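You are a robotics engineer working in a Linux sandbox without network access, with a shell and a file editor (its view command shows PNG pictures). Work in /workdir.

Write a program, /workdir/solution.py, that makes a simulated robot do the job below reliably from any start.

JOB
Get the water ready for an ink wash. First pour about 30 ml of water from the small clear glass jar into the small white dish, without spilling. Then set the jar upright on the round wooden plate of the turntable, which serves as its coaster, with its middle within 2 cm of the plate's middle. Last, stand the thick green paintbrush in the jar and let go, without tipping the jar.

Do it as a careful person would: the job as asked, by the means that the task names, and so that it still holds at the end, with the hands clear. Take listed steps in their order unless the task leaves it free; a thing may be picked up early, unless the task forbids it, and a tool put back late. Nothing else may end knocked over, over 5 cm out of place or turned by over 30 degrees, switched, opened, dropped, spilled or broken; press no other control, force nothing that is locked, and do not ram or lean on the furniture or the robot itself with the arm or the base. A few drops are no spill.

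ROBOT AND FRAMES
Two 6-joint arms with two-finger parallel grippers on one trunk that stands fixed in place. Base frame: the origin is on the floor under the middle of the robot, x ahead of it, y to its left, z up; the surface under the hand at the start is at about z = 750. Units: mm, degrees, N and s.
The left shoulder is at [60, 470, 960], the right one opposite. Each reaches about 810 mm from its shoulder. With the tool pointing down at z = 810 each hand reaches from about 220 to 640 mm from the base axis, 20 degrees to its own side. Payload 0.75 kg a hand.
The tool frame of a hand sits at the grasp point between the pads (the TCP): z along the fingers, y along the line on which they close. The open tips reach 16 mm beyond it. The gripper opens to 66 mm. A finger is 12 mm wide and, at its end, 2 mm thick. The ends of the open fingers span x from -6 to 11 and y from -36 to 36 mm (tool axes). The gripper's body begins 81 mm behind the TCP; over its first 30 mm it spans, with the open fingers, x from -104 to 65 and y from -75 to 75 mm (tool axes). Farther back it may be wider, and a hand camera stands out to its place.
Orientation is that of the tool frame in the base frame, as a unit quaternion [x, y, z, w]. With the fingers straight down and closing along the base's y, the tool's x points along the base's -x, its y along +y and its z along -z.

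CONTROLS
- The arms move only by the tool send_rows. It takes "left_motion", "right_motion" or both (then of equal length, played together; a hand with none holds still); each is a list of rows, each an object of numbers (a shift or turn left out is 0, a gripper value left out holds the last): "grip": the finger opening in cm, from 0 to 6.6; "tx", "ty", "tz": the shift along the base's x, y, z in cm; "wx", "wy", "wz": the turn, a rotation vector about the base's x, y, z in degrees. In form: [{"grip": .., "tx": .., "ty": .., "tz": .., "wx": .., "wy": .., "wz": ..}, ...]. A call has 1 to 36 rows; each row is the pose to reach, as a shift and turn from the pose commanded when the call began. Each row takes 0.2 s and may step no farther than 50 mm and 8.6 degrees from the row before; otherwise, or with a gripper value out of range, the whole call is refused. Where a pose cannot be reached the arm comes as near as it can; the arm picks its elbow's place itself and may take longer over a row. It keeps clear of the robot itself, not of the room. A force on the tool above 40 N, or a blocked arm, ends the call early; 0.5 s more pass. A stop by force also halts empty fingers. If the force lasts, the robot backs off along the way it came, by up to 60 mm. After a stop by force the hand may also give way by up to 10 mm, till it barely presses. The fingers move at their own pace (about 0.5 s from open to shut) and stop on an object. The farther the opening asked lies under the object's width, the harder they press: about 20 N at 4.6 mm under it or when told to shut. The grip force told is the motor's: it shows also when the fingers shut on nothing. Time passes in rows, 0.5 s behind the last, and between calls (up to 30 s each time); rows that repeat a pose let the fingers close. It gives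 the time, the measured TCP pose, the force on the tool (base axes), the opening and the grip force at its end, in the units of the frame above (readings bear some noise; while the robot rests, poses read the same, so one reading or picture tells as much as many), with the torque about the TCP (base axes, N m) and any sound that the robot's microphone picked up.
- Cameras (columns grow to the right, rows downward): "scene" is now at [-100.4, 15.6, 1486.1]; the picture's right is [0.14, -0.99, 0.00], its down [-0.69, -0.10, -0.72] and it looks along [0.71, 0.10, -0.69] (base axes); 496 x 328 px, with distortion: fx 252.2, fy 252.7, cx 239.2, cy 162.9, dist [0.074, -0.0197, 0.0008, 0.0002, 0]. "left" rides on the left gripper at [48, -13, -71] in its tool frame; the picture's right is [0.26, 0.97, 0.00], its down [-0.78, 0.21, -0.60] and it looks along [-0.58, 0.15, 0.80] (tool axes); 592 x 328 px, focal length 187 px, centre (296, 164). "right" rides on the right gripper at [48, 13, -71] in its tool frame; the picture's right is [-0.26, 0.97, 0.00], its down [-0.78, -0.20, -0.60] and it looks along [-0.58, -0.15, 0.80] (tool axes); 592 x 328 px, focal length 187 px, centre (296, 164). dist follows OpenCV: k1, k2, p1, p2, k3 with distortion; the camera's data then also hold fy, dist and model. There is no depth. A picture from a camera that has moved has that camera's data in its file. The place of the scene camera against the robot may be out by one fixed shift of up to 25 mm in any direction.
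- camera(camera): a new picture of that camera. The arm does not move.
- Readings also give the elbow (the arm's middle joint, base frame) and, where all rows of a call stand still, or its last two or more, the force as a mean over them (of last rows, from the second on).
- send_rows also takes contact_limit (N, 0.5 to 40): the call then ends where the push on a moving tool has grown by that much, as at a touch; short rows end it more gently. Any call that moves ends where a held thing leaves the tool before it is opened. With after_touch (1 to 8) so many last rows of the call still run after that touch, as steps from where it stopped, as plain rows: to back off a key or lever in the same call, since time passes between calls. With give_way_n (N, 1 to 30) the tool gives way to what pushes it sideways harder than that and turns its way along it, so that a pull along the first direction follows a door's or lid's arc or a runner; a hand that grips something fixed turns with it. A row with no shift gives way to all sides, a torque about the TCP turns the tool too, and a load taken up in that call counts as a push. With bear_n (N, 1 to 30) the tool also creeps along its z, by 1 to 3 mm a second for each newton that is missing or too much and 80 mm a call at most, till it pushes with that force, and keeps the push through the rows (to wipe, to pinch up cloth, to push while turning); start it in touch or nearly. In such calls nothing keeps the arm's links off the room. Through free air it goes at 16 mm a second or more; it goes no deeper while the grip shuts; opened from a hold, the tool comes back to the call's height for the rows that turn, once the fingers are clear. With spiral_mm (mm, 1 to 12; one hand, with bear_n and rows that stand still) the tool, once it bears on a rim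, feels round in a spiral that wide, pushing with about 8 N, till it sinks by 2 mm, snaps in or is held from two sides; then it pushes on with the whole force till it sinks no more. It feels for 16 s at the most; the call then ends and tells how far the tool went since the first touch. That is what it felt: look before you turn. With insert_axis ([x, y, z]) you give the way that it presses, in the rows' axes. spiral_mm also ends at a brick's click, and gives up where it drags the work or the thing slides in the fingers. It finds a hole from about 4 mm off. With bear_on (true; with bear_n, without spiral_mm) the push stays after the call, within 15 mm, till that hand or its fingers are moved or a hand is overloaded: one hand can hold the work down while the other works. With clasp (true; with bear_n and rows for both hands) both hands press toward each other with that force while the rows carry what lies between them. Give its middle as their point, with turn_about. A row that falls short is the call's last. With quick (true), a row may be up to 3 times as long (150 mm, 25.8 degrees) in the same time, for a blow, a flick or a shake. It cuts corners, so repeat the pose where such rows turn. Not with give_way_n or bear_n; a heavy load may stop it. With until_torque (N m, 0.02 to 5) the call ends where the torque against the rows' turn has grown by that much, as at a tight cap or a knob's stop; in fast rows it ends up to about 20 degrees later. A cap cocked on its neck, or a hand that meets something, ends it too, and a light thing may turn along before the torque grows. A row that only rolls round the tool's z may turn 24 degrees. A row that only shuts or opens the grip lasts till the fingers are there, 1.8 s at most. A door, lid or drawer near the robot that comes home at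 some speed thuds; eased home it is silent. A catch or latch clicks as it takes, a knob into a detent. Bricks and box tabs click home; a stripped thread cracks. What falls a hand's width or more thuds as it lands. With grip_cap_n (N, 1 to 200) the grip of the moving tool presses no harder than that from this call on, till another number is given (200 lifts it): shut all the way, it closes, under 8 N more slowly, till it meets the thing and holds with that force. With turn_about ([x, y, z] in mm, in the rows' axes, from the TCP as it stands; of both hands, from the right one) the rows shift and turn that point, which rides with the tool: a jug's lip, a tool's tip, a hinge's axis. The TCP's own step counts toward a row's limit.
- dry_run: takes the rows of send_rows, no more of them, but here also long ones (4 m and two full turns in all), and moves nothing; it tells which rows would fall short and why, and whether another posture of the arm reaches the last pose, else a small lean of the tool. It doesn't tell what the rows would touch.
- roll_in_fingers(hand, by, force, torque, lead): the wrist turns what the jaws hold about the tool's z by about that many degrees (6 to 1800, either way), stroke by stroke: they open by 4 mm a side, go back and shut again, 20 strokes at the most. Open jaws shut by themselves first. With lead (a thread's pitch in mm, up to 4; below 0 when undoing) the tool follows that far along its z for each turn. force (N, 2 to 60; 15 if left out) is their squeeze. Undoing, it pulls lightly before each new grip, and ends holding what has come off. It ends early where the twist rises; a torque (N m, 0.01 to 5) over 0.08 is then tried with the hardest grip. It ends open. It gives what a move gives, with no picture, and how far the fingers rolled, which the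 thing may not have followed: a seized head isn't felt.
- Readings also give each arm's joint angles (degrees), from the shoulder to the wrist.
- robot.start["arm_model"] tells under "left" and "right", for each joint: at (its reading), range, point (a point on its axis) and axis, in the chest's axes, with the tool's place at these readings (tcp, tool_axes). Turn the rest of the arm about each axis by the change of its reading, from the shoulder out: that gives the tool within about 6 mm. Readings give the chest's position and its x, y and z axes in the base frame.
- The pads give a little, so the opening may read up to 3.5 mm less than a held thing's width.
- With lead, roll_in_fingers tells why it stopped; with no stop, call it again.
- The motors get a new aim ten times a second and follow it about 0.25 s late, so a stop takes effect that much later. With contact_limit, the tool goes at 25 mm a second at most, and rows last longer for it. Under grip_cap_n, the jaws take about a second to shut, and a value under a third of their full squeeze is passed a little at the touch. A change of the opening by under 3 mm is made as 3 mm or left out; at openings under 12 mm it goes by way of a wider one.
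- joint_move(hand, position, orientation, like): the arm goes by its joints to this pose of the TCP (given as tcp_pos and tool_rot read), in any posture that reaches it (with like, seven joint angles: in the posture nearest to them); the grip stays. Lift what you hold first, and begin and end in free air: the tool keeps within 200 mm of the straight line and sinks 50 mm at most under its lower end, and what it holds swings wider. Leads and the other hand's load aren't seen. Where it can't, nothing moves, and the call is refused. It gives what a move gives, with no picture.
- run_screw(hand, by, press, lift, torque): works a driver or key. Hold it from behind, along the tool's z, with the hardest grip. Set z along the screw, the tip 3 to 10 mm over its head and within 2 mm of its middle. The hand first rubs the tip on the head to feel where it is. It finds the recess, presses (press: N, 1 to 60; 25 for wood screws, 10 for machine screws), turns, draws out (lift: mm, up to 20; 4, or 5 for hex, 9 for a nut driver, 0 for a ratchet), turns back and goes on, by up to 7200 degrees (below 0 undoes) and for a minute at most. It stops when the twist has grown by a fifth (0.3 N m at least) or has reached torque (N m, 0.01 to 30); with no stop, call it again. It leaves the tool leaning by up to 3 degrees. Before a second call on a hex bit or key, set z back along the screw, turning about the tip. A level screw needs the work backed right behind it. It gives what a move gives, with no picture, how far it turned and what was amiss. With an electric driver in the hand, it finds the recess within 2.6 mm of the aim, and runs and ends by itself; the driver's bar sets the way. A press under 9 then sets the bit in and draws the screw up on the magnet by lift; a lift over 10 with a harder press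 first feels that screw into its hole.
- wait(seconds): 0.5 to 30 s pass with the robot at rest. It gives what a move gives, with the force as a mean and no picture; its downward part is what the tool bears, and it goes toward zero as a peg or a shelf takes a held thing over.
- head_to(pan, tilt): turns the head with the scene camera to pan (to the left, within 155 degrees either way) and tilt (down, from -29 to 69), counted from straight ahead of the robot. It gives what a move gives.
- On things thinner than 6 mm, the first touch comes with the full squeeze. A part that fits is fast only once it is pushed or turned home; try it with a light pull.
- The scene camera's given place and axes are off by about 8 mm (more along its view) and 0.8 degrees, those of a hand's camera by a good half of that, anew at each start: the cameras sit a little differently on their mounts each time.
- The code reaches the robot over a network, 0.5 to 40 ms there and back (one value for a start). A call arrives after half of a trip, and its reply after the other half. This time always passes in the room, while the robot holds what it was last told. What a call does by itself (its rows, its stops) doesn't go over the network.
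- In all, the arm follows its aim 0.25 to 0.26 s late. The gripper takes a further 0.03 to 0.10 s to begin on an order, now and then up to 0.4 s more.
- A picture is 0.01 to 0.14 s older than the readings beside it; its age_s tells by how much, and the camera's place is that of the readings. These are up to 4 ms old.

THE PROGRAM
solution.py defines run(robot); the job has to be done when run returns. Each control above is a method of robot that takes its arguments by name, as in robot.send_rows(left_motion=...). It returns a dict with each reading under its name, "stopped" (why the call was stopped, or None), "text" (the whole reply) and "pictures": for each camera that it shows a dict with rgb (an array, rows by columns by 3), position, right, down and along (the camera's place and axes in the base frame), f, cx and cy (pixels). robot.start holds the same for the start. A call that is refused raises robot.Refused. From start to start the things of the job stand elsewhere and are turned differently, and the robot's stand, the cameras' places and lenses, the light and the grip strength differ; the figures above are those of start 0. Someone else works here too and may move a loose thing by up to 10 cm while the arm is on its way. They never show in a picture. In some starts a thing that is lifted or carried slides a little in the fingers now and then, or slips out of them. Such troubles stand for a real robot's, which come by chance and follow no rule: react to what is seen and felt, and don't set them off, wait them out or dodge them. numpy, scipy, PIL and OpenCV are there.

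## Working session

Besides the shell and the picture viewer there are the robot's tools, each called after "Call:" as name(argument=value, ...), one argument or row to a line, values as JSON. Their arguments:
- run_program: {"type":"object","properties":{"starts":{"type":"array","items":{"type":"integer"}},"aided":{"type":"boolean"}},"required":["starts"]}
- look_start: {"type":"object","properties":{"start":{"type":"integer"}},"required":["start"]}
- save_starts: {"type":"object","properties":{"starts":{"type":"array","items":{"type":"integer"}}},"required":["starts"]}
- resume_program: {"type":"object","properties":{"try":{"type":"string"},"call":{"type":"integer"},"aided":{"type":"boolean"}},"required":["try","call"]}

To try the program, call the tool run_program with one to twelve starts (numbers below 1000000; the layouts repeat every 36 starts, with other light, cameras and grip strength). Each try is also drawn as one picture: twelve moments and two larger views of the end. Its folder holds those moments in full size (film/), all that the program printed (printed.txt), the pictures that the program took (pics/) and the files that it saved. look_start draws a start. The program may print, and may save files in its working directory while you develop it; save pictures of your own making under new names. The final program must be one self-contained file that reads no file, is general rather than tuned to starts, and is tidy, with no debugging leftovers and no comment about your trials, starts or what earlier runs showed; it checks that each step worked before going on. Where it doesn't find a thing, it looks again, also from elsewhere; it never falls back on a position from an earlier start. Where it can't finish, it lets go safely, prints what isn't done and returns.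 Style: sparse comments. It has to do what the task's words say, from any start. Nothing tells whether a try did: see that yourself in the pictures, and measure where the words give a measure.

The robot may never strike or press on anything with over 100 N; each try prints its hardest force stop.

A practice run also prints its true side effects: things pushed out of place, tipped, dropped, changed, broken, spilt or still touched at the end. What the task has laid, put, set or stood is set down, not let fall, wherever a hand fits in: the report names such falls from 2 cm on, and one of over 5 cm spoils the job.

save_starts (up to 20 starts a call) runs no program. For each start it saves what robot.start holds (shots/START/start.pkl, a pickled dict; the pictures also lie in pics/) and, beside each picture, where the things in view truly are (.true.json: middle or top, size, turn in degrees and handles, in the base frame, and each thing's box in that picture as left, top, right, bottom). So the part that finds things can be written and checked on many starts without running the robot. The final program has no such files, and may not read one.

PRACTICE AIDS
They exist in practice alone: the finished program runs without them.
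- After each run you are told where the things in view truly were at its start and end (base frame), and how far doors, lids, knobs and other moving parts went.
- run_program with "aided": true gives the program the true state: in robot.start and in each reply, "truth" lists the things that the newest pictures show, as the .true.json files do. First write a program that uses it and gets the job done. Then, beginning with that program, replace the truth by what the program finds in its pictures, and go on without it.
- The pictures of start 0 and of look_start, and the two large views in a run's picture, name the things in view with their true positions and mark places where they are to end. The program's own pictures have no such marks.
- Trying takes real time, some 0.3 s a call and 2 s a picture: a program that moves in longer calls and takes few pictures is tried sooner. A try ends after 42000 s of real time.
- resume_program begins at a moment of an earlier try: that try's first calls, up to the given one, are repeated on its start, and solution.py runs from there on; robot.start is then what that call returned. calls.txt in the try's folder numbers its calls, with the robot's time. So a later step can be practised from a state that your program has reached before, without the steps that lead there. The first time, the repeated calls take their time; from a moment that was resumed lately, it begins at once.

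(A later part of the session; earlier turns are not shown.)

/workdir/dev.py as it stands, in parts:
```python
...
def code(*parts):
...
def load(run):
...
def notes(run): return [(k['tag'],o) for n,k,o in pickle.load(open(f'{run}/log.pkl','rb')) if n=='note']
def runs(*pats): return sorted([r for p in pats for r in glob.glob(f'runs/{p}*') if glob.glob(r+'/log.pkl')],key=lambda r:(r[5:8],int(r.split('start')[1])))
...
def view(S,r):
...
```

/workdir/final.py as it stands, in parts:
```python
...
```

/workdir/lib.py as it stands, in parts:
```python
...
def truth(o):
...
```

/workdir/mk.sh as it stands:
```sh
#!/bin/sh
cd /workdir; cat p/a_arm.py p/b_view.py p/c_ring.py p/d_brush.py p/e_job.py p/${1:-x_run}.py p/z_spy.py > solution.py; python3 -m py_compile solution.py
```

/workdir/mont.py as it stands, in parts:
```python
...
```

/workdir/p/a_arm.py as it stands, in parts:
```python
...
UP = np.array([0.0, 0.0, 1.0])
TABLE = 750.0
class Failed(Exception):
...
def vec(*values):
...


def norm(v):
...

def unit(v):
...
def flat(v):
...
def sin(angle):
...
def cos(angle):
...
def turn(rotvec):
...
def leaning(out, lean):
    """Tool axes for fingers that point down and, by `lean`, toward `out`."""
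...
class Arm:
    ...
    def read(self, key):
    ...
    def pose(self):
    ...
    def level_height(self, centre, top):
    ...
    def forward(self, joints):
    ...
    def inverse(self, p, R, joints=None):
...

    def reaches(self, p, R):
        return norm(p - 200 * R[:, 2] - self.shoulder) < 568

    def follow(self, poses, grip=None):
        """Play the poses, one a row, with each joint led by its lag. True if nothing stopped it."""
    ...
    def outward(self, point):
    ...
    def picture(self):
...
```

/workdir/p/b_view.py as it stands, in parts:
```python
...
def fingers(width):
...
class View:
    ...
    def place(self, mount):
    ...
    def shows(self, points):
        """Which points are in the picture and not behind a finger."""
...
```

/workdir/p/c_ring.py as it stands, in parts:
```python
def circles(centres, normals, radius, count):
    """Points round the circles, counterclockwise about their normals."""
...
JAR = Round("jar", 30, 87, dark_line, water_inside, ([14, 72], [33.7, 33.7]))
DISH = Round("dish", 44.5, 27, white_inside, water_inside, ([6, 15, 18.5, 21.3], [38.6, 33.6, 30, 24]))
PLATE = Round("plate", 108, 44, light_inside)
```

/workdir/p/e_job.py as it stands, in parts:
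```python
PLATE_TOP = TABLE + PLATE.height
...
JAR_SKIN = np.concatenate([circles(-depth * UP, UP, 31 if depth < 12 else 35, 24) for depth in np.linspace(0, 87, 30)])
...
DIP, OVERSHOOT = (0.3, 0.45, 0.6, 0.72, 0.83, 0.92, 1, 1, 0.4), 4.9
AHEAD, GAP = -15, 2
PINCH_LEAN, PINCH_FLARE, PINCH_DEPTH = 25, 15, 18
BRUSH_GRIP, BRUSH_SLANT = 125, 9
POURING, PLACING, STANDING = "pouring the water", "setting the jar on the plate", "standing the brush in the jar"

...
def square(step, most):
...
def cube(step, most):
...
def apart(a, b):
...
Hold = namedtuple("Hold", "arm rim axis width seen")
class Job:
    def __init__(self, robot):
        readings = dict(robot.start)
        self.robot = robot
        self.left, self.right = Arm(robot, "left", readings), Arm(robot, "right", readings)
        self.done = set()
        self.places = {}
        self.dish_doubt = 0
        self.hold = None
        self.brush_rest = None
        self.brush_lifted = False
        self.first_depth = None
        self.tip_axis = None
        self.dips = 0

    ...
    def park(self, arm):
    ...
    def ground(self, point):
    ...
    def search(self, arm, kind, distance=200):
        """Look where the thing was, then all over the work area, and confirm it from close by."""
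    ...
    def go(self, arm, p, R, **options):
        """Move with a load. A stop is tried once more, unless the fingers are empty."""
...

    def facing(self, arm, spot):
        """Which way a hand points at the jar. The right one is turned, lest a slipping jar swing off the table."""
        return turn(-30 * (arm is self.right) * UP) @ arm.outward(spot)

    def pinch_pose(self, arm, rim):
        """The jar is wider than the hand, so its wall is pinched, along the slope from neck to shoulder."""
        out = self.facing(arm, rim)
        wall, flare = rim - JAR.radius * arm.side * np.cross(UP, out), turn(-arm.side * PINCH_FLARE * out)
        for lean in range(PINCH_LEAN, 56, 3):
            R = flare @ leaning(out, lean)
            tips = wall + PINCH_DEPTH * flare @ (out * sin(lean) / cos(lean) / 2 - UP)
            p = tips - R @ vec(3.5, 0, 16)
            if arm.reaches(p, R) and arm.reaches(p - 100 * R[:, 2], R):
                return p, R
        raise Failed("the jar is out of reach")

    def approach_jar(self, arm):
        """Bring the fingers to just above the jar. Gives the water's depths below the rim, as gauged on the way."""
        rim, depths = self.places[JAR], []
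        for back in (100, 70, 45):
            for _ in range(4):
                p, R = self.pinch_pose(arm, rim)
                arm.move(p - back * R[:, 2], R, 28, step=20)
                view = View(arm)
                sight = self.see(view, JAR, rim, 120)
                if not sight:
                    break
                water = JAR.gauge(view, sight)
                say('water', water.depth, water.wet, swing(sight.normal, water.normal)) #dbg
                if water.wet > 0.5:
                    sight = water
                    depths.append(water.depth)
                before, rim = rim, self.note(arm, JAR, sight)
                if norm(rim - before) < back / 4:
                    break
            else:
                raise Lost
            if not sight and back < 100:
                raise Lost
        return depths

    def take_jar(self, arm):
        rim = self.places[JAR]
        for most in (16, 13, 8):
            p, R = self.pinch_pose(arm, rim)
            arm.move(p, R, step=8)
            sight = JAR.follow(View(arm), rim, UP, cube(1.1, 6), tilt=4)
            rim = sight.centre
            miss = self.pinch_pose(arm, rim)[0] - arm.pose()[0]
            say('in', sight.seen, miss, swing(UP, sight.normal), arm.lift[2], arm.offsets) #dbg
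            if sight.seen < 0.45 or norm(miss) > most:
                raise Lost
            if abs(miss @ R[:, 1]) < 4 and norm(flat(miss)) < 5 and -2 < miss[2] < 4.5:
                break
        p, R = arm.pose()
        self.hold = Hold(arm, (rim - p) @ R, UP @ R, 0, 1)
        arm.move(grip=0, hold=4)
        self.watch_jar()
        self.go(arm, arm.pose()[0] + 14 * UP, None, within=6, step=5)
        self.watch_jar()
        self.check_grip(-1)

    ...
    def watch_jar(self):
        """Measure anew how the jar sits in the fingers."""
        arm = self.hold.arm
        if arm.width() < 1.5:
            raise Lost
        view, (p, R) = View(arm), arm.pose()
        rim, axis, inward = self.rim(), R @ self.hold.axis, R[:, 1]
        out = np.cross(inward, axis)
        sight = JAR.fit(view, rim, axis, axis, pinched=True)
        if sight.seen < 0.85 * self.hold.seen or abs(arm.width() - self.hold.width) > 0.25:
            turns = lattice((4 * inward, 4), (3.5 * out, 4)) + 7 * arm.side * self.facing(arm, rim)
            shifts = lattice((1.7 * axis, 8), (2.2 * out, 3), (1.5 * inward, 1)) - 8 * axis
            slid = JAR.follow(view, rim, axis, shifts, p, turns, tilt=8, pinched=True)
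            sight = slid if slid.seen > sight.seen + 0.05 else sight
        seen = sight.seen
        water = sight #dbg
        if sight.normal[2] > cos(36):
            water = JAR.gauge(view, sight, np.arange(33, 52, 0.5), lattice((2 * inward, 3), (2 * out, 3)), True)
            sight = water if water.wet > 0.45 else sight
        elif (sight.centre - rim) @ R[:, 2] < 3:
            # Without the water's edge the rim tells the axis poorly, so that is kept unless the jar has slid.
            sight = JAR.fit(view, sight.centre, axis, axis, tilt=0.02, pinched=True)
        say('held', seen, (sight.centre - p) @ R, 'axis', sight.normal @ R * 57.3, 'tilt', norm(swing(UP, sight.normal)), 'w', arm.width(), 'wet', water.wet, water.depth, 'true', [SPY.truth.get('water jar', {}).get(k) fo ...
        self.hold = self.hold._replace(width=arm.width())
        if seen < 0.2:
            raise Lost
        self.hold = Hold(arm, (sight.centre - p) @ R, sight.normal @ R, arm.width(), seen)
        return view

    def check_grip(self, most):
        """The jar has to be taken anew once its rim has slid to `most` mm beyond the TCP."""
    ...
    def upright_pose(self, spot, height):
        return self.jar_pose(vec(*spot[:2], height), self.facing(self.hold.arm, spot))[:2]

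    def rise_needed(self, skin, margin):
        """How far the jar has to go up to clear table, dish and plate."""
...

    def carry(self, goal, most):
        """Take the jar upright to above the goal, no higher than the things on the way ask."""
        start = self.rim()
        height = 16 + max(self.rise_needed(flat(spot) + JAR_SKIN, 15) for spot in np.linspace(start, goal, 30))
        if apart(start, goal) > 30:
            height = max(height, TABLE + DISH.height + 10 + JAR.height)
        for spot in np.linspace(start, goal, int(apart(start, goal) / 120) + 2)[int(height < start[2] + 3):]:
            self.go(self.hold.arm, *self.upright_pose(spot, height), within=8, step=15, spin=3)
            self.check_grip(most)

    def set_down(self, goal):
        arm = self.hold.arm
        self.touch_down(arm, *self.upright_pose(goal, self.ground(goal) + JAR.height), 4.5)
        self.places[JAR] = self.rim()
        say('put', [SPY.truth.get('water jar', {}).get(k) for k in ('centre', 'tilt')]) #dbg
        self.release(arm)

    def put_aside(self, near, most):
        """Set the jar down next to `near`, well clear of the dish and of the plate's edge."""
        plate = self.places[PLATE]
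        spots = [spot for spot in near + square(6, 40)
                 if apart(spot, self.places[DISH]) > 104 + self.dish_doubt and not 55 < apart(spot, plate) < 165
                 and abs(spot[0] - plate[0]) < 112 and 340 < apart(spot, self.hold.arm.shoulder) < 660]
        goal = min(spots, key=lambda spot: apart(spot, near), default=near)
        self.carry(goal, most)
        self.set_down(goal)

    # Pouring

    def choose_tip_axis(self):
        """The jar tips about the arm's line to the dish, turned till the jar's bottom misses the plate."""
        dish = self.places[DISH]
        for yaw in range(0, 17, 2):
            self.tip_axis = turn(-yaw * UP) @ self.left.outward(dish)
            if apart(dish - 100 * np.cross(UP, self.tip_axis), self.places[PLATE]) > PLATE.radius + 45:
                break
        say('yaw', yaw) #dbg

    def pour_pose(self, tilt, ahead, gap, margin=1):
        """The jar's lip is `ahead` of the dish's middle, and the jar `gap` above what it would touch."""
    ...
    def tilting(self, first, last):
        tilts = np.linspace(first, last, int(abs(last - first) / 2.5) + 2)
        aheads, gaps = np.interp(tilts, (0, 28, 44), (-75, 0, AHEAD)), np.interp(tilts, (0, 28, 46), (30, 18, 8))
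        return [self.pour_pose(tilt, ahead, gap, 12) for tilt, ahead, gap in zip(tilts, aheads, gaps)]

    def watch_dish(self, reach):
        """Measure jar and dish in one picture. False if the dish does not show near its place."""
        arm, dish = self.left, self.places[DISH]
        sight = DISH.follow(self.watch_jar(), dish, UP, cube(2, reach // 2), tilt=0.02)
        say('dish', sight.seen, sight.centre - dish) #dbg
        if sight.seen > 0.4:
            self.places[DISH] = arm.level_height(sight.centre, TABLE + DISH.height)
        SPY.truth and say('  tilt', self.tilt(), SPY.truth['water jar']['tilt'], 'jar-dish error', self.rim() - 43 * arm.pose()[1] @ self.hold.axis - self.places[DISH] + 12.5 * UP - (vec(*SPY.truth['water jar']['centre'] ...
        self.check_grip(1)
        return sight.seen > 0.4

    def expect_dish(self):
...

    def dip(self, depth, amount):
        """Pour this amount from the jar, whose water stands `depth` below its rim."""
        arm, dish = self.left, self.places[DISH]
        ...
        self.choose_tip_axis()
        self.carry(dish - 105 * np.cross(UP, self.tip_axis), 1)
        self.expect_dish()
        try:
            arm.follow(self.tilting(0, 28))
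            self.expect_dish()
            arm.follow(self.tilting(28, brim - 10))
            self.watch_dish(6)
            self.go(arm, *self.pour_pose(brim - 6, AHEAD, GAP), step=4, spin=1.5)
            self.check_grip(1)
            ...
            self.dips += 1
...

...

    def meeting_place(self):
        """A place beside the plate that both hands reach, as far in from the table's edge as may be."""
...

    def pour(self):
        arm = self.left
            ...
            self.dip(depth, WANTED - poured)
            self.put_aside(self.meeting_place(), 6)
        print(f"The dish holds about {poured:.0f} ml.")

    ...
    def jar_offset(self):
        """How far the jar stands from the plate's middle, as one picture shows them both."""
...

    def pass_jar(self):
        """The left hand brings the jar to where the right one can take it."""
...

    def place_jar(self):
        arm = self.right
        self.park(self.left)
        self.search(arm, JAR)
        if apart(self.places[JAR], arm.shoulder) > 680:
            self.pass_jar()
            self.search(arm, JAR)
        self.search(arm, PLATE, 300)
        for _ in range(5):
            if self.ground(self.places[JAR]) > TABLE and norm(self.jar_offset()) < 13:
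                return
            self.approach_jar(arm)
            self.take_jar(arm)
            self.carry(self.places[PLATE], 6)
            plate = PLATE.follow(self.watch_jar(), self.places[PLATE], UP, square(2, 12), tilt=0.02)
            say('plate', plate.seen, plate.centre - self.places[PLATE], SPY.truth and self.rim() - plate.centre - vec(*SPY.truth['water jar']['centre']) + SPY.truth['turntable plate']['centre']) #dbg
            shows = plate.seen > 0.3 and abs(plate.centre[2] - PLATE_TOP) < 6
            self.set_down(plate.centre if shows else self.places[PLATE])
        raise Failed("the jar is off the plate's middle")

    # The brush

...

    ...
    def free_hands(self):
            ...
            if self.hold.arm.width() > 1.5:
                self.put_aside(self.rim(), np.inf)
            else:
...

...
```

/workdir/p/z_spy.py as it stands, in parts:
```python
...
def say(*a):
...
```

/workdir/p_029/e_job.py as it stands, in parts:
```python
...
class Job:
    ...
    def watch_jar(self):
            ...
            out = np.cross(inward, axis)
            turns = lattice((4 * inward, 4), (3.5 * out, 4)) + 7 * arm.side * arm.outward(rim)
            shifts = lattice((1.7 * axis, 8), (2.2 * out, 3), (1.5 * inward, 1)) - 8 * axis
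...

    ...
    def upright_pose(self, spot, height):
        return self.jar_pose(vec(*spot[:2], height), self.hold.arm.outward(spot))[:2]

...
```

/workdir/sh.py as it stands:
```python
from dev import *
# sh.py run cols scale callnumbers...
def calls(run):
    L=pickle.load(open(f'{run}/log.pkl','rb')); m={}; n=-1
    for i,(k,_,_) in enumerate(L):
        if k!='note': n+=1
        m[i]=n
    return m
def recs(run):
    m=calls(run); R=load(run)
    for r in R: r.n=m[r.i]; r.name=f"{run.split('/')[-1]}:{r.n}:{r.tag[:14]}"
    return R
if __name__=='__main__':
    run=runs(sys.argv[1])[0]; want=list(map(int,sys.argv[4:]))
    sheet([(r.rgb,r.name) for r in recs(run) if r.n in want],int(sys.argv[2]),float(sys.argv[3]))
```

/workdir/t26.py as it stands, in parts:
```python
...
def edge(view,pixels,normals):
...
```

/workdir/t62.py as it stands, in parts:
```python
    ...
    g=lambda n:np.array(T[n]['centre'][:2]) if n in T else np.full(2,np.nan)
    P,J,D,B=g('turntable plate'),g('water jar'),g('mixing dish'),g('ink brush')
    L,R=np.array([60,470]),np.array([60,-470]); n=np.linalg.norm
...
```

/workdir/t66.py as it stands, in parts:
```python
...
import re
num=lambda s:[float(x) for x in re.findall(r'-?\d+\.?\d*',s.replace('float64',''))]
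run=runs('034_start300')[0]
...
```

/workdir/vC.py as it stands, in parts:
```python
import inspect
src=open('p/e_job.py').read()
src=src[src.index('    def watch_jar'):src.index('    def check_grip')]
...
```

```bash
cd /workdir && cat > t65.py <<'E'
from dev import *
import re
num=lambda s:[float(x) for x in re.findall(r'-?\d+\.?\d*',s.replace('float64',''))]
A=[];N=[]
for run in runs(*sys.argv[1:]):
    cur=[]
    for k,o in notes(run):
        if '] yaw' in o: cur=[]
        if '] dish' in o: d=num(o)[1:]
        if 'jar-dish' in o:
            cur.append(d+num(o)[1:])
            if len(cur)==3: A.append(cur); N.append(run[5:])
A=np.array(A); print(A.shape)
for i in range(3): print(i,'err mean',A[:,i,6:].mean(0),'sd',A[:,i,6:].std(0),'max',np.abs(A[:,i,6:]).max(0))
for n,a in sorted(zip(N,A),key=lambda x:x[1][2,0]): print(n,'%.2f'%a[2,0],a[2,1:4],'errz',a[:,8],end=' | ')
E
python3 t65.py 028 029 031 032 033 034
```

```text
(59, 3, 9)
0 err mean [ 2.1  1.6 -2.9] sd [2.3 1.6 2. ] max [7.2 6.9 6.8]
1 err mean [ 1.1  0.7 -2.8] sd [2.1 1.5 1.9] max [5.1 8.5 7.2]
2 err mean [ 1.   1.  -2.4] sd [2.  1.8 1.6] max [4.7 9.  7.8]
031_start109 0.28 [-1.3  1.7 -3.9] errz [-4.6 -5.  -7.8] | 032_start303 0.28 [-1.5  0.8  1.5] errz [ 4.4  2.4 -1.5] | 029_start100 0.31 [-1.5  0.1  0.8] errz [-6.8 -7.2 -7. ] | 029_start101 0.31 [ 0.7  0.6 -0.3] errz [-1.7 -1.6 -1.9] | 031_start307 0.31 [ 1.2 -1.  -4.2] errz [-4.4 -3.7 -3.6] | 033_start303 0.31 [-3.2  1.6 10.1] errz [-2.8 -1.2 -2.8] | 034_start303 0.31 [-1.8  0.1  3. ] errz [-0.7  1.7  0.2] | 031_start303 0.33 [  4.7  -2.2 -18.6] errz [-1.1  0.1 -1.1] | 032_start109 0.33 [-0.8  0.1  0.3] errz [-6.3 -5.  -5.9] | 034_start307 0.33 [  3.2  -1.7 -12.6] errz [-0.8 -0.3 -0.8] | 033_start305 0.35 [ 0.  -0.7 -1.1] errz [-3.4 -2.8 -3. ] | 028_start97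 0.36 [ 0.9  1.4 -1.4] errz [-6.3 -5.5 -4.7] | 029_start108 0.36 [ 1.8  1.6 -1.8] errz [-4.  -4.1 -2.5] | 029_start103 0.38 [ 1.6  1.4 -0.5] errz [-3.  -2.8 -2.6] | 029_start104 0.40 [-0.2 -1.1 -0.6] errz [-2.6 -1.8 -2.6] | 029_start109 0.40 [-0.9  1.4 -2.9] errz [-4.5 -4.2 -5.9] | 033_start309 0.40 [-1.  -0.6 -2.4] errz [-3.5 -2.9 -4. ] | 028_start90 0.42 [ 0.2  1.  -0.9] errz [-3.8 -3.9 -2.1] | 033_start109 0.42 [-1.5  2.1 -3.9] errz [-5.4 -5.4 -3.7] | 029_start102 0.43 [-0.2 -0.6 -0.4] errz [-1.6 -1.4 -1.3] | 031_start301 0.43 [1.9 1.2 0.6] errz [-0.2  0.4 -0.4] | 029_start109 0.45 [-0.3  1.5 -1.4] errz [-6.  -5.7 -5.2] | 032_start85 0.45 [ 1.1  0.9 -0.3] errz [-2.3 -1.7 -1. ] | 034_start92 0.45 [-0.6  0.1 -1.9] errz [-3.4 -3.2 -1.8] | 028_start87 0.47 [-1.   0.3 -1.6] errz [-3.1 -3.9 -3.4] | 028_start92 0.47 [-0.6  0.2 -2. ] errz [-4.2 -5.9 -3.2] | 031_start109 0.47 [-0.   1.2 -3. ] errz [-6.  -5.9 -2.6] | 028_start88 0.49 [-0.2 -1.1 -1. ] errz [-1.1 -1.3 -1.6] | 028_start94 0.49 [-1.3 -0.6 -1.6] errz [-4.  -3.8 -2.4] | 028_start95 0.49 [ 0.4  0.4 -1.1] errz [-0.8 -1.1 -1.1] | 032_start301 0.49 [ 1.3  0.7 -0.6] errz [-0.2 -1.4 -0.5] | 031_start87 0.50 [-0.8  0.2 -2.2] errz [-4.  -3.7 -3.1] | 033_start58 0.50 [-0.4 -0.6 -0.8] errz [-2.3 -0.8 -0.5] | 032_start76 0.52 [-1.3  1.8 -2.3] errz [-2.9 -3.5 -2.7] | 032_start80 0.54 [ 1.1  0.4 -1.2] errz [-4.  -3.1 -1.6] | 029_start105 0.57 [ 0.2  0.  -1.4] errz [-2.4 -2.4 -1.9] | 029_start107 0.57 [-0.1  1.2 -2.2] errz [-4.9 -5.2 -3.1] | 029_start110 0.57 [-0.  -0.2 -0.8] errz [-2.4 -2.9 -2.1] | 031_start306 0.57 [ 0.4  1.4 -1.3] errz [-4.1 -3.7 -2.6] | 033_start308 0.57 [-0.4 -0.4 -0.7] errz [-3.5 -2.3 -2.3] | 028_start93 0.59 [ 0.5 -0.2 -1.1] errz [-2.7 -3.8 -2.3] | 031_start110 0.59 [ 0.  -0.7 -0.8] errz [-3.9 -2.  -1.1] |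 034_start300 0.63 [ 0.4  1.3 -1.5] errz [ 0.4 -1.  -0.5] | 034_start310 0.63 [-0.6 -0.3 -0.6] errz [-3.4 -4.1 -2.9] | 032_start300 0.64 [ 0.4  0.6 -1.4] errz [-0.8 -1.5  0. ] | 034_start306 0.64 [ 0.8  0.9 -1.5] errz [-4.3 -4.  -2.4] | 034_start311 0.64 [ 0.1  0.2 -0.8] errz [-2.2 -3.5 -2.1] | 028_start91 0.66 [-0.5  0.1 -1.8] errz [-4.9 -4.  -2.9] | 028_start96 0.66 [ 0.9  1.1 -1.8] errz [-3.  -3.8 -1.8] | 028_start98 0.66 [ 0.5  0.9 -0.6] errz [-3.6 -3.3 -2.3] | 033_start300 0.66 [ 1.2  0.2 -0.4] errz [ 1.6 -1.4 -0.7] | 033_start304 0.66 [-0.4 -0.2  0.2] errz [-0.3 -1.  -1.2] | 031_start300 0.68 [ 0.1  0.4 -2.2] errz [-2.3 -1.3 -0.5] | 029_start89 0.69 [-0.8  0.4 -2.2] errz [-3.6 -3.3 -2.7] | 033_start77 0.71 [ 1.9 -1.2  0.5] errz [-2.1 -2.2 -1.9] | 029_start106 0.73 [-0.8  0.1 -2.8] errz [-4.7 -5.4 -2.6] | 033_start302 0.79 [ 1.   0.6 -0.4] errz [-2.6 -2.8 -2.1] | 032_start77 0.84 [ 1.3 -1.2 -0.6] errz [-1.5 -1.2 -0. ] | 034_start77 0.84 [ 1.8 -0.4  0.2] errz [-2.5 -2.4 -1.7] | 
```

```bash
cd /workdir && cat > t67.py <<'E'
from dev import *
import re
num=lambda s:[float(x) for x in re.findall(r'-?\d+\.?\d*',s.replace('float64',''))]
D=[];PL=[]
for run in runs(*sys.argv[1:]):
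    P=[x for r in load(run)[-1:] for n,x in r.T.items() if n=='turntable plate'][0]['centre']; dip=False
    for k,o in notes(run):
        if '] ready' in o: dip=True
        if 'RECOVER' in o: dip=False
        if '] put' in o and dip: v=num(o); D.append(np.hypot(v[1]-P[0],v[2]-P[1])); dip=False
        if '] plate' in o: PL.append(num(o)[1:])
print(np.sort(D)); PL=np.array(PL); print(np.sort(PL[:,0]).round(2).tolist()); print(PL.mean(0),PL.std(0))
E
python3 t67.py 031 032 033 034
cat > t68.py <<'E'
from sh import *
S=code('a_arm','b_view','c_ring','d_brush','e_job')
run=runs('034_start300')[0]
r=[x for x in recs(run) if 'watch_dish' in x.tag][0]; v=view(S,r); arm=v.arm
J=S.Job.__new__(S.Job); J.left=arm; J.right=None; mount=np.median(arm.mounts,0)
arm.offsets=np.zeros(6); arm.lift=np.zeros(3)
for lean in (25,30,35):
  S.PINCH_LEAN=lean
  rim=np.array([450,100,837.]); p,R=J.pinch_pose(arm,rim); J.hold=S.Hold(arm,(rim-p)@R,S.UP@R,4.6,1)
  for d in (640,660,670,680,690,700):
    spot=arm.shoulder+d*S.unit([0.58,-0.81,0]); p,R=J.upright_pose(spot,794+87+12); q=arm.inverse(p,R); e=arm.forward(q)[0]-p
    out=[]
    for off in (0,30,60,80):
        c=S.circles(S.flat(spot)+off*arm.outward(spot)+794*S.UP,S.UP,108,96); v.tcp,v.tool=p,R; v.place(mount); out.append(v.shows(c).mean())
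    print(lean,d,'wrist %.0f'%S.norm(p-200*R[:,2]-arm.shoulder),q,'miss %.1f'%S.norm(e),np.array(out)*100)
E
python3 t68.py
```

```text
[158.9 161.  161.6 161.9 164.6 164.6 165.2 166.  166.8 168.  168.1 168.5 169.5 169.6 169.7 170.3 170.9 171.  171.4 171.7 172.3 172.7 172.7 172.9 173.  174.  174.5 174.8 176.6 177.5 178.  178.8 179.4 180.7 189.7]
[0.33, 0.38, 0.4, 0.43, 0.43, 0.43, 0.45, 0.45, 0.45, 0.47, 0.49, 0.5, 0.5, 0.5, 0.5, 0.5, 0.52, 0.52, 0.52, 0.52, 0.54, 0.54, 0.54, 0.54, 0.54, 0.54, 0.54, 0.56, 0.57, 0.57, 0.57, 0.57, 0.59, 0.59, 0.63, 0.69]
[ 0.5  4.5 -0.1  1.1 -1.5 -0.3 36. ] [0.1 4.9 3.9 1.3 3.8 2.8 2.8]
25 640 wrist 566 [52.7 47.4 52.8 17.4 55.7 -5.2] miss 0.0 [39.6 43.8 51.  60.4]
25 660 wrist 586 [52.8 53.8 40.6 16.3 61.2 -3.1] miss 0.0 [39.6 43.8 51.  60.4]
25 670 wrist 596 [52.8 58.2 32.  15.7 65.2 -1.8] miss 0.0 [39.6 43.8 51.  60.4]
25 680 wrist 606 [52.8 67.5 13.6 14.8 74.   0.8] miss 0.0 [39.6 43.8 51.  60.4]
25 690 wrist 616 [52.9 64.8 17.2 14.8 71.9  0.4] miss 14.1 [39.6 43.8 51.  60.4]
25 700 wrist 625 [52.9 63.8 17.2 14.6 71.4  0.5] miss 28.7 [39.6 43.8 51.  60.4]
30 640 wrist 549 [52.9 43.8 61.1 19.2 46.2 -7.3] miss 0.0 [42.7 46.9 52.1 65.6]
30 660 wrist 569 [52.9 49.  51.4 17.9 50.5 -5.3] miss 0.0 [42.7 46.9 52.1 65.6]
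30 670 wrist 579 [53.  52.  45.6 17.2 53.1 -4.2] miss 0.0 [42.7 46.9 52.1 65.6]
30 680 wrist 589 [53.  55.7 38.6 16.5 56.3 -3. ] miss 0.0 [42.7 46.9 52.1 65.6]
30 690 wrist 598 [53.  60.5 29.  15.7 60.8 -1.4] miss 0.0 [42.7 46.9 52.1 65.6]
30 700 wrist 608 [53.  68.4 13.4 14.7 68.2  0.9] miss 2.4 [42.7 46.9 52.1 65.6]
35 640 wrist 533 [ 53.1  41.1  68.1  21.8  37.2 -10.1] miss 0.0 [53.1 49.  53.1 61.5]
35 660 wrist 553 [53.2 45.6 59.6 20.  40.8 -7.8] miss 0.0 [53.1 49.  53.1 61.5]
35 670 wrist 562 [53.2 48.2 54.8 19.2 43.  -6.6] miss 0.0 [53.1 49.  53.1 61.5]
35 680 wrist 572 [53.2 51.  49.5 18.3 45.4 -5.4] miss 0.0 [53.1 49.  53.1 61.5]
35 690 wrist 582 [53.2 54.2 43.3 17.5 48.2 -4.1] miss 0.0 [53.1 49.  53.1 61.5]
35 700 wrist 592 [53.3 58.1 35.6 16.5 51.7 -2.7] miss 0.0 [53.1 49.  53.1 61.5]
```

```bash
cd /workdir && cat > t69.py <<'E'
from sh import *
S=code('a_arm','b_view','c_ring','d_brush','e_job')
run=runs('034_start300')[0]
r=[x for x in recs(run) if 'watch_dish' in x.tag][0]; v=view(S,r); arm=v.arm
J=S.Job.__new__(S.Job); J.left=arm; J.right=None
arm.offsets=np.zeros(6); arm.lift=np.zeros(3)
rim=np.array([450,100,837.]); p,R=J.pinch_pose(arm,rim); J.hold=S.Hold(arm,(rim-p)@R,S.UP@R,4.6,1)
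J.places={S.DISH:np.array([494,99,777.]),S.PLATE:np.array([420,-100,794.])}
for yaw in (0,10,16,22,28,34,40):
    J.tip_axis=S.turn(-yaw*S.UP)@arm.outward(J.places[S.DISH]); q=None
    print('yaw',yaw,'d %.0f'%S.apart(J.places[S.DISH]-100*np.cross(S.UP,J.tip_axis),J.places[S.PLATE]))
    for tilt,ahead in ((0,-75),(28,-30),(48,-15),(55,-15),(64,-15)):
        p,R=J.pour_pose(tilt,ahead,2,1); q=arm.inverse(p,R,q)
        pl=J.places[S.PLATE]; J.places[S.PLATE]=pl+1000; p0=J.pour_pose(tilt,ahead,2,1)[0]; J.places[S.PLATE]=pl
        print('   ',tilt,'raise %.0f %.0f'%(p[2]-p0[2],J.pour_pose(tilt,ahead,2,8)[0][2]-p0[2]),'wrist %.0f'%S.norm(p-200*R[:,2]-arm.shoulder),q)
E
python3 t69.py
```

```text
yaw 0 d 123
    0 raise 45 45 wrist 504 [50.9 34.4 78.5 13.9 40.4  5.1]
    28 raise 27 31 wrist 492 [ 36.   36.8  82.7  58.7  49.5 -30.6]
    48 raise 16 23 wrist 498 [ 28.5  44.9  80.6  77.6  64.1 -41.5]
    55 raise 20 27 wrist 502 [ 26.8  47.7  79.4  82.5  69.3 -42.5]
    64 raise 20 28 wrist 508 [ 25.1  51.9  77.3  88.4  76.1 -42.9]
yaw 10 d 135
    0 raise 45 45 wrist 488 [ 49.3  31.4  83.9  21.6  41.4 -11.4]
    28 raise 23 31 wrist 501 [ 34.4  38.8  79.8  56.5  58.5 -36.3]
    48 raise 16 23 wrist 520 [ 27.5  48.7  73.   71.   73.9 -40.2]
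    55 raise 13 27 wrist 527 [ 26.1  52.8  70.5  75.7  78.7 -40.4]
    64 raise 13 20 wrist 536 [ 24.5  57.6  66.9  81.4  84.9 -38.9]
yaw 16 d 144
    0 raise 45 45 wrist 480 [ 48.1  29.9  86.5  25.6  42.9 -20.8]
    28 raise 0 27 wrist 506 [ 33.6  42.3  78.1  55.9  62.4 -41.8]
    48 raise 0 16 wrist 534 [ 27.2  53.1  67.6  68.   79.3 -41.2]
    55 raise 0 20 wrist 543 [ 25.8  57.2  64.1  72.3  84.3 -39.9]
    64 raise 0 13 wrist 554 [ 24.4  62.5  59.2  78.   90.4 -37. ]
yaw 22 d 154
    0 raise 0 0 wrist 466 [ 46.9  33.   90.8  32.4  39.4 -34.7]
    28 raise 0 0 wrist 513 [ 33.   43.6  75.4  53.6  67.9 -44.3]
    48 raise 0 6 wrist 548 [ 27.   55.9  61.8  64.9  85.5 -40.5]
    55 raise 0 5 wrist 558 [ 25.8  60.5  57.2  69.2  90.5 -38.2]
    64 raise 0 3 wrist 570 [ 24.5  66.4  50.8  75.3  96.5 -33.9]
yaw 28 d 164
    0 raise 0 0 wrist 460 [ 45.4  32.1  92.5  34.6  42.2 -43.2]
    28 raise 0 0 wrist 521 [ 32.4  45.2  72.5  51.3  73.4 -46.9]
    48 raise 0 6 wrist 562 [ 27.   59.1  55.2  62.2  91.8 -39.9]
    55 raise 0 5 wrist 573 [ 25.9  64.3  49.2  66.8  96.9 -36.3]
    64 raise 0 3 wrist 586 [ 24.8  70.   40.5  73.5 103.  -30.1]
yaw 34 d 174
    0 raise 0 0 wrist 456 [ 43.9  31.5  93.7  35.9  45.3 -50.9]
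    28 raise 0 0 wrist 530 [ 31.9  46.9  69.2  49.   78.8 -49.4]
    48 raise 0 6 wrist 576 [ 27.1  62.9  47.5  60.1  98.5 -39.1]
    55 raise 0 5 wrist 588 [ 26.2  69.1  39.3  65.2 103.9 -33.8]
    64 raise 0 3 wrist 602 [ 25.2  70.   29.1  73.  109.7 -25.7]
yaw 40 d 184
    0 raise 0 0 wrist 453 [ 42.3  31.   94.5  36.4  48.7 -58. ]
    28 raise 0 0 wrist 539 [ 31.6  48.7  65.5  46.7  84.3 -51.9]
    48 raise 0 6 wrist 590 [ 27.4  67.5  37.9  58.6 105.6 -37.6]
    55 raise 0 5 wrist 602 [ 26.6  70.   26.9  64.9 111.5 -30.1]
    64 raise 0 3 wrist 618 [ 25.7  70.   13.7  74.2 117.3 -19.4]
```

```bash
cd /workdir && python3 - <<'E'
import re
s=open('p/e_job.py').read()
def rep(a,b,n=1):
    global s
    assert s.count(a)==n,(a,s.count(a)); s=s.replace(a,b)
def between(a,b,new):
    global s
    i=s.index(a); j=s.index(b,i); s=s[:i]+new+s[j:]
rep('''AHEAD, GAP = -15, 2
''','''AHEAD, GAP = -15, 2
# The jar travels so low that, should it slip, it comes to stand while its rim is still between the fingers.
LOW, OVER = 11, 16
''')
between('    def facing(self, arm, spot):','    def approach_jar','''    def pinch_pose(self, arm, rim):
        """The jar is wider than the hand, so its wall is pinched, along the slope from neck to shoulder."""
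        out = arm.outward(rim)
        wall, flare = rim - JAR.radius * arm.side * np.cross(UP, out), turn(-arm.side * PINCH_FLARE * out)
        # More lean gives the reach for a far plate.
        least = PINCH_LEAN + max(0, apart(self.places[PLATE], arm.shoulder) - 720) / 3.4
        for lean in np.arange(min(least, 40), 56, 3):
            R = flare @ leaning(out, lean)
            tips = wall + PINCH_DEPTH * flare @ (out * sin(lean) / cos(lean) / 2 - UP)
            p = tips - R @ vec(3.5, 0, 16)
            if arm.reaches(p, R) and arm.reaches(p - 100 * R[:, 2], R):
                return p, R
        raise Failed("the jar is out of reach")

''')
rep('self.go(arm, arm.pose()[0] + 14 * UP, None, within=6, step=5)','self.go(arm, arm.pose()[0] + (LOW + 1) * UP, None, within=4, step=5)')
rep('7 * arm.side * self.facing(arm, rim)','7 * arm.side * arm.outward(rim)')
rep('self.facing(self.hold.arm, spot))[:2]','self.hold.arm.outward(spot))[:2]')
between('    def carry(self, goal, most):','    def set_down','''    def route(self, start, goal):
        """Spots on the way to the goal, which lead round the dish and up to or round the plate."""
        spots = np.linspace(flat(start), flat(goal), int(apart(start, goal) / 70) + 2)[:-1]
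        if self.ground(start) > TABLE:
            spots = spots[1:] if self.ground(goal) == TABLE else []
        for kind, spot in product((DISH, PLATE), spots):
            away = flat(spot - self.places[kind])
            spot += unit(away) * max(0, kind.radius + 54 - norm(away))
        return [*spots, flat(goal)]

    def carry(self, goal, most):
        """Take the jar upright to above the goal, no higher than the things on the way ask."""
        arm, legs = self.hold.arm, 0
        for spot in self.route(self.rim(), goal):
            start = self.rim()
            if apart(start, spot) < 8:
                continue
            if legs:
                self.watch_jar()
                self.check_grip(most)
            legs += 1
            floor = min(self.ground(start), self.ground(spot)) + JAR.height
            needs = [self.rise_needed(place + JAR_SKIN, 8) for place in np.linspace(flat(start), spot, 20)]
            if needs[-1] < floor + 2 and apart(start, spot) < 30 and floor == TABLE + JAR.height:
                height = max(start[2], floor + LOW)
            else:
                height = max(needs) + (OVER if max(needs) > floor + 2 else LOW)
            if height > start[2] + 8:
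                self.go(arm, *self.upright_pose(start, height), within=6, step=15, spin=3)
            self.go(arm, *self.upright_pose(spot, height), within=6, step=14, spin=3)
            say('leg', spot, height - floor, self.rim() - spot - height * UP) #dbg

''')
between('    def put_aside(self, near, most):','    # Pouring','''    def put_aside(self):
        """Set the jar down at the nearest spot that is well clear of the dish and of the plate's edge."""
        rim, plate, shoulder = self.rim(), self.places[PLATE], self.hold.arm.shoulder
        spots = [spot for spot in rim + square(6, 40)
                 if apart(spot, self.places[DISH]) > 100 + self.dish_doubt and not 72 < apart(spot, plate) < 156
                 and spot[0] >= min(rim[0], plate[0] - PLATE.radius)
                 and apart(spot, shoulder) <= max(660, apart(rim, shoulder))]
        goal = min(spots, key=lambda spot: apart(spot, rim), default=rim)
        self.carry(goal, np.inf)
        self.set_down(goal)

    def landing(self):
        """The spot on the plate that is as near its middle as the hand reaches."""
        arm, plate = self.hold.arm, self.places[PLATE]
        spots = [plate - short * arm.outward(plate) for short in range(0, 69, 2)]
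        return next((spot for spot in spots if arm.reaches(*self.upright_pose(spot, PLATE_TOP + JAR.height + OVER), 590)),
                    spots[-1])

    def put_on_plate(self):
        self.carry(self.landing(), 6)
        plate = PLATE.follow(self.watch_jar(), self.places[PLATE], UP, square(2, 12), tilt=0.02)
        say('plate', plate.seen, plate.centre - self.places[PLATE], SPY.truth and self.rim() - plate.centre - vec(*SPY.truth['water jar']['centre']) + SPY.truth['turntable plate']['centre'], 'short', apart(self.landing(), self.places[PLATE])) #dbg
        if plate.seen > 0.3 and abs(plate.centre[2] - PLATE_TOP) < 10:
            self.places[PLATE] = vec(*plate.centre[:2], PLATE_TOP)
        self.set_down(self.landing())

''')
rep('for yaw in range(0, 17, 2):','for yaw in range(0, 25, 2):')
rep('> PLATE.radius + 45:','> PLATE.radius + 50:')
between('        aheads, gaps = np.interp','    def watch_dish','''        aheads = np.interp(tilts, (0, 28, 48), (-75, -31, AHEAD))
        return [self.pour_pose(tilt, ahead, LOW - tilt / 15, 6) for tilt, ahead in zip(tilts, aheads)]

''')
between('    def watch_dish(self, reach):','    def dip(','''    def watch_dish(self, reach, least):
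        """Measure jar and dish in one picture. At least so much of the dish has to show near its place."""
        arm, dish = self.left, self.places[DISH]
        sight = DISH.follow(self.watch_jar(), dish, UP, cube(2, reach // 2), tilt=0.02)
        say('dish', sight.seen, sight.centre - dish) #dbg
        if sight.seen > 0.4 and np.abs(sight.centre - dish).max() < reach:
            self.places[DISH] = arm.level_height(sight.centre, TABLE + DISH.height)
        SPY.truth and say('  tilt', self.tilt(), SPY.truth['water jar']['tilt'], 'jar-dish error', self.rim() - 43 * arm.pose()[1] @ self.hold.axis - self.places[DISH] + 12.5 * UP - (vec(*SPY.truth['water jar']['centre']) - SPY.truth['mixing dish']['centre'])) #dbg
        self.check_grip(1)
        if sight.seen < least:
            self.dish_doubt = 80
            raise Lost

''')
rep('''        self.expect_dish()
        try:
            arm.follow(self.tilting(0, 28))
            self.expect_dish()
            arm.follow(self.tilting(28, brim - 10))
            self.watch_dish(6)
''','''        self.watch_dish(24, 0.4)
        try:
            arm.follow(self.tilting(0, 28))
            self.watch_dish(10, 0.2)
            arm.follow(self.tilting(28, brim - 10))
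            self.watch_dish(6, 0)
''')
between('    def meeting_place(self):','    def pour(self):','')
rep('self.put_aside(self.meeting_place(), 6)\n        print','self.put_on_plate()\n        print')
between('    def pass_jar(self):','    # The brush','''    def place_jar(self):
        """The right hand centres the jar where the left one has fallen short."""
        for _ in range(5):
            arm = self.right
            self.park(self.left)
            self.search(arm, JAR)
            if self.ground(self.places[JAR]) == TABLE:
                arm, other = sorted((self.left, self.right), key=lambda arm: apart(self.places[JAR], arm.shoulder))
                self.park(other)
                self.search(arm, PLATE, 300)
                self.search(arm, JAR)
            elif norm(self.jar_offset()) < 11:
                return
            self.approach_jar(arm)
            self.take_jar(arm)
            self.put_on_plate()
        raise Failed("the jar is off the plate's middle")

''')
rep('self.put_aside(self.rim(), np.inf)','self.put_aside()')
open('p/e_job.py','w').write(s)
s=open('p/a_arm.py').read()
rep('''    def reaches(self, p, R):
        return norm(p - 200 * R[:, 2] - self.shoulder) < 568''','''    def reaches(self, p, R, stretch=568):
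        return norm(p - 200 * R[:, 2] - self.shoulder) < stretch''')
open('p/a_arm.py','w').write(s)
E
python3 final.py; cat p/x_pour.py p/x_pass.py
```

```text
undefined set()
unused {None, '__init__', '_', 'run'}
unused attrs set()
1172 lines
833 122         return next((spot for spot in spots if arm.reaches(*self.upright_pose(spot, PLATE_TOP + JAR.height + OVER), 590)),

def run(robot):
    job=Job(robot)
    c=robot.truth['mixing dish']['centre']
    if c[1]>120:
        d=job.dip
        job.dip=lambda depth,amount: d(depth,amount if job.dips else 17)
    job.attempt(job.pour,6)

def run(robot):
    job=Job(robot)
    job.done.add(POURING); job.dips=1
    job.search(job.left,PLATE,300); job.search(job.left,DISH)
    job.attempt(job.work,8)
    print(job.done)
```

```bash
cd /workdir && cat > ed.py <<'E'
class F:
    def __init__(s,p): s.p=p; s.s=open(p).read()
    def rep(s,a,b,n=1):
        assert s.s.count(a)==n,(a,s.s.count(a)); s.s=s.s.replace(a,b)
    def between(s,a,b,new):
        i=s.s.index(a); j=s.s.index(b,i); s.s=s.s[:i]+new+s.s[j:]
    def save(s): open(s.p,'w').write(s.s)
E
python3 - <<'E'
from ed import F
f=F('p/e_job.py')
f.between('    def route(self, start, goal):','    def set_down','''    def roomy(self, spot):
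        """The nearest spot on the table at which the jar has room beside dish and plate."""
        for kind in (DISH, PLATE):
            away = flat(spot - self.places[kind])
            spot = spot + unit(away) * max(0, kind.radius + 54 - norm(away))
        return spot

    def carry(self, goal, most):
        """Take the jar upright to above the goal, round what is in the way and no higher than need be."""
        arm, start = self.hold.arm, self.rim()
        spots = np.linspace(start, goal, int(apart(start, goal) / 70) + 2)[1:-1]
        if self.ground(start) == self.ground(goal) == PLATE_TOP:
            spots = []
        for spot in [*map(self.roomy, spots), goal]:
            rim = self.rim()
            if apart(rim, spot) < 8:
                continue
            if apart(rim, start) > 8:
                self.watch_jar()
                self.check_grip(most)
            floor = min(self.ground(rim), self.ground(spot)) + JAR.height
            height = max(self.rise_needed(flat(place) + JAR_SKIN, 8) for place in np.linspace(rim, spot, 20))
            height += OVER if height > floor + 2 else LOW
            if height > rim[2] + 8:
                self.go(arm, *self.upright_pose(rim, height), within=6, step=15, spin=3)
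            self.go(arm, *self.upright_pose(spot, height), within=6, step=14, spin=3)
            say('leg', spot, height - floor, self.rim() - flat(spot) - height * UP) #dbg

''')
f.between('    def put_aside(self):','    def landing','''    def put_aside(self):
        """Set the jar down about where it is, but not on the plate's edge."""
        goal = self.rim()
        if self.ground(goal) == TABLE:
            goal = self.roomy(goal)
        elif apart(goal, self.places[PLATE]) > 72:
            goal = self.landing()
        self.carry(goal, np.inf)
        self.set_down(goal)

''')
f.rep('''        return next((spot for spot in spots if arm.reaches(*self.upright_pose(spot, PLATE_TOP + JAR.height + OVER), 590)),
                    spots[-1])
''','''        top = PLATE_TOP + JAR.height + OVER
        return next((spot for spot in spots if arm.reaches(*self.upright_pose(spot, top), 590)), spots[-1])
''')
f.rep('''        self.go(arm, arm.pose()[0] + (LOW + 1) * UP, None, within=4, step=5)
''','''        lifted = arm.pose()[0] + (LOW + 1) * UP
        self.go(arm, lifted, None, within=4, step=5)
        if self.ground(rim) == TABLE and apart(rim, self.roomy(rim)) > 4:
            self.go(arm, lifted + self.roomy(rim) - rim, None, within=4, step=8)
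''')
f.rep('''        if sight.seen < least:
            self.dish_doubt = 80
''','''        if sight.seen < least:
''')
f.rep('            self.dish_doubt = 0\n','')
f.rep('        self.dish_doubt = 0\n','')
f.save()
E
python3 final.py; ./mk.sh; grep -n "def put_aside" -A45 p/e_job.py
```

```text
undefined set()
unused {None, '_', 'run', '__init__'}
unused attrs set()
1167 lines
312:    def put_aside(self):
313-        """Set the jar down about where it is, but not on the plate's edge."""
314-        goal = self.rim()
315-        if self.ground(goal) == TABLE:
316-            goal = self.roomy(goal)
317-        elif apart(goal, self.places[PLATE]) > 72:
318-            goal = self.landing()
319-        self.carry(goal, np.inf)
320-        self.set_down(goal)
321-
322-    def landing(self):
323-        """The spot on the plate that is as near its middle as the hand reaches."""
324-        arm, plate = self.hold.arm, self.places[PLATE]
325-        spots = [plate - short * arm.outward(plate) for short in range(0, 69, 2)]
326-        top = PLATE_TOP + JAR.height + OVER
327-        return next((spot for spot in spots if arm.reaches(*self.upright_pose(spot, top), 590)), spots[-1])
328-
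329-    def put_on_plate(self):
330-        self.carry(self.landing(), 6)
331-        plate = PLATE.follow(self.watch_jar(), self.places[PLATE], UP, square(2, 12), tilt=0.02)
332-        say('plate', plate.seen, plate.centre - self.places[PLATE], SPY.truth and self.rim() - plate.centre - vec(*SPY.truth['water jar']['centre']) + SPY.truth['turntable plate']['centre'], 'short', apart(self.landing(), self.places[PLATE])) #dbg
333-        if plate.seen > 0.3 and abs(plate.centre[2] - PLATE_TOP) < 10:
334-            self.places[PLATE] = vec(*plate.centre[:2], PLATE_TOP)
335-        self.set_down(self.landing())
336-
337-    # Pouring
338-
339-    def choose_tip_axis(self):
340-        """The jar tips about the arm's line to the dish, turned till the jar's bottom misses the plate."""
341-        dish = self.places[DISH]
342-        for yaw in range(0, 25, 2):
343-            self.tip_axis = turn(-yaw * UP) @ self.left.outward(dish)
344-            if apart(dish - 100 * np.cross(UP, self.tip_axis), self.places[PLATE]) > PLATE.radius + 50:
345-                break
346-        say('yaw', yaw) #dbg
347-
348-    def pour_pose(self, tilt, ahead, gap, margin=1):
349-        """The jar's lip is `ahead` of the dish's middle, and the jar `gap` above what it would touch."""
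350-        p, R, skin = self.jar_pose(self.places[DISH] + ahead * np.cross(UP, self.tip_axis), self.tip_axis, tilt, True)
351-        return p + UP * (self.rise_needed(skin, margin) + gap), R
352-
353-    def tilting(self, first, last):
354-        tilts = np.linspace(first, last, int(abs(last - first) / 2.5) + 2)
355-        aheads = np.interp(tilts, (0, 28, 48), (-75, -31, AHEAD))
356-        return [self.pour_pose(tilt, ahead, LOW - tilt / 15, 6) for tilt, ahead in zip(tilts, aheads)]
357-
```

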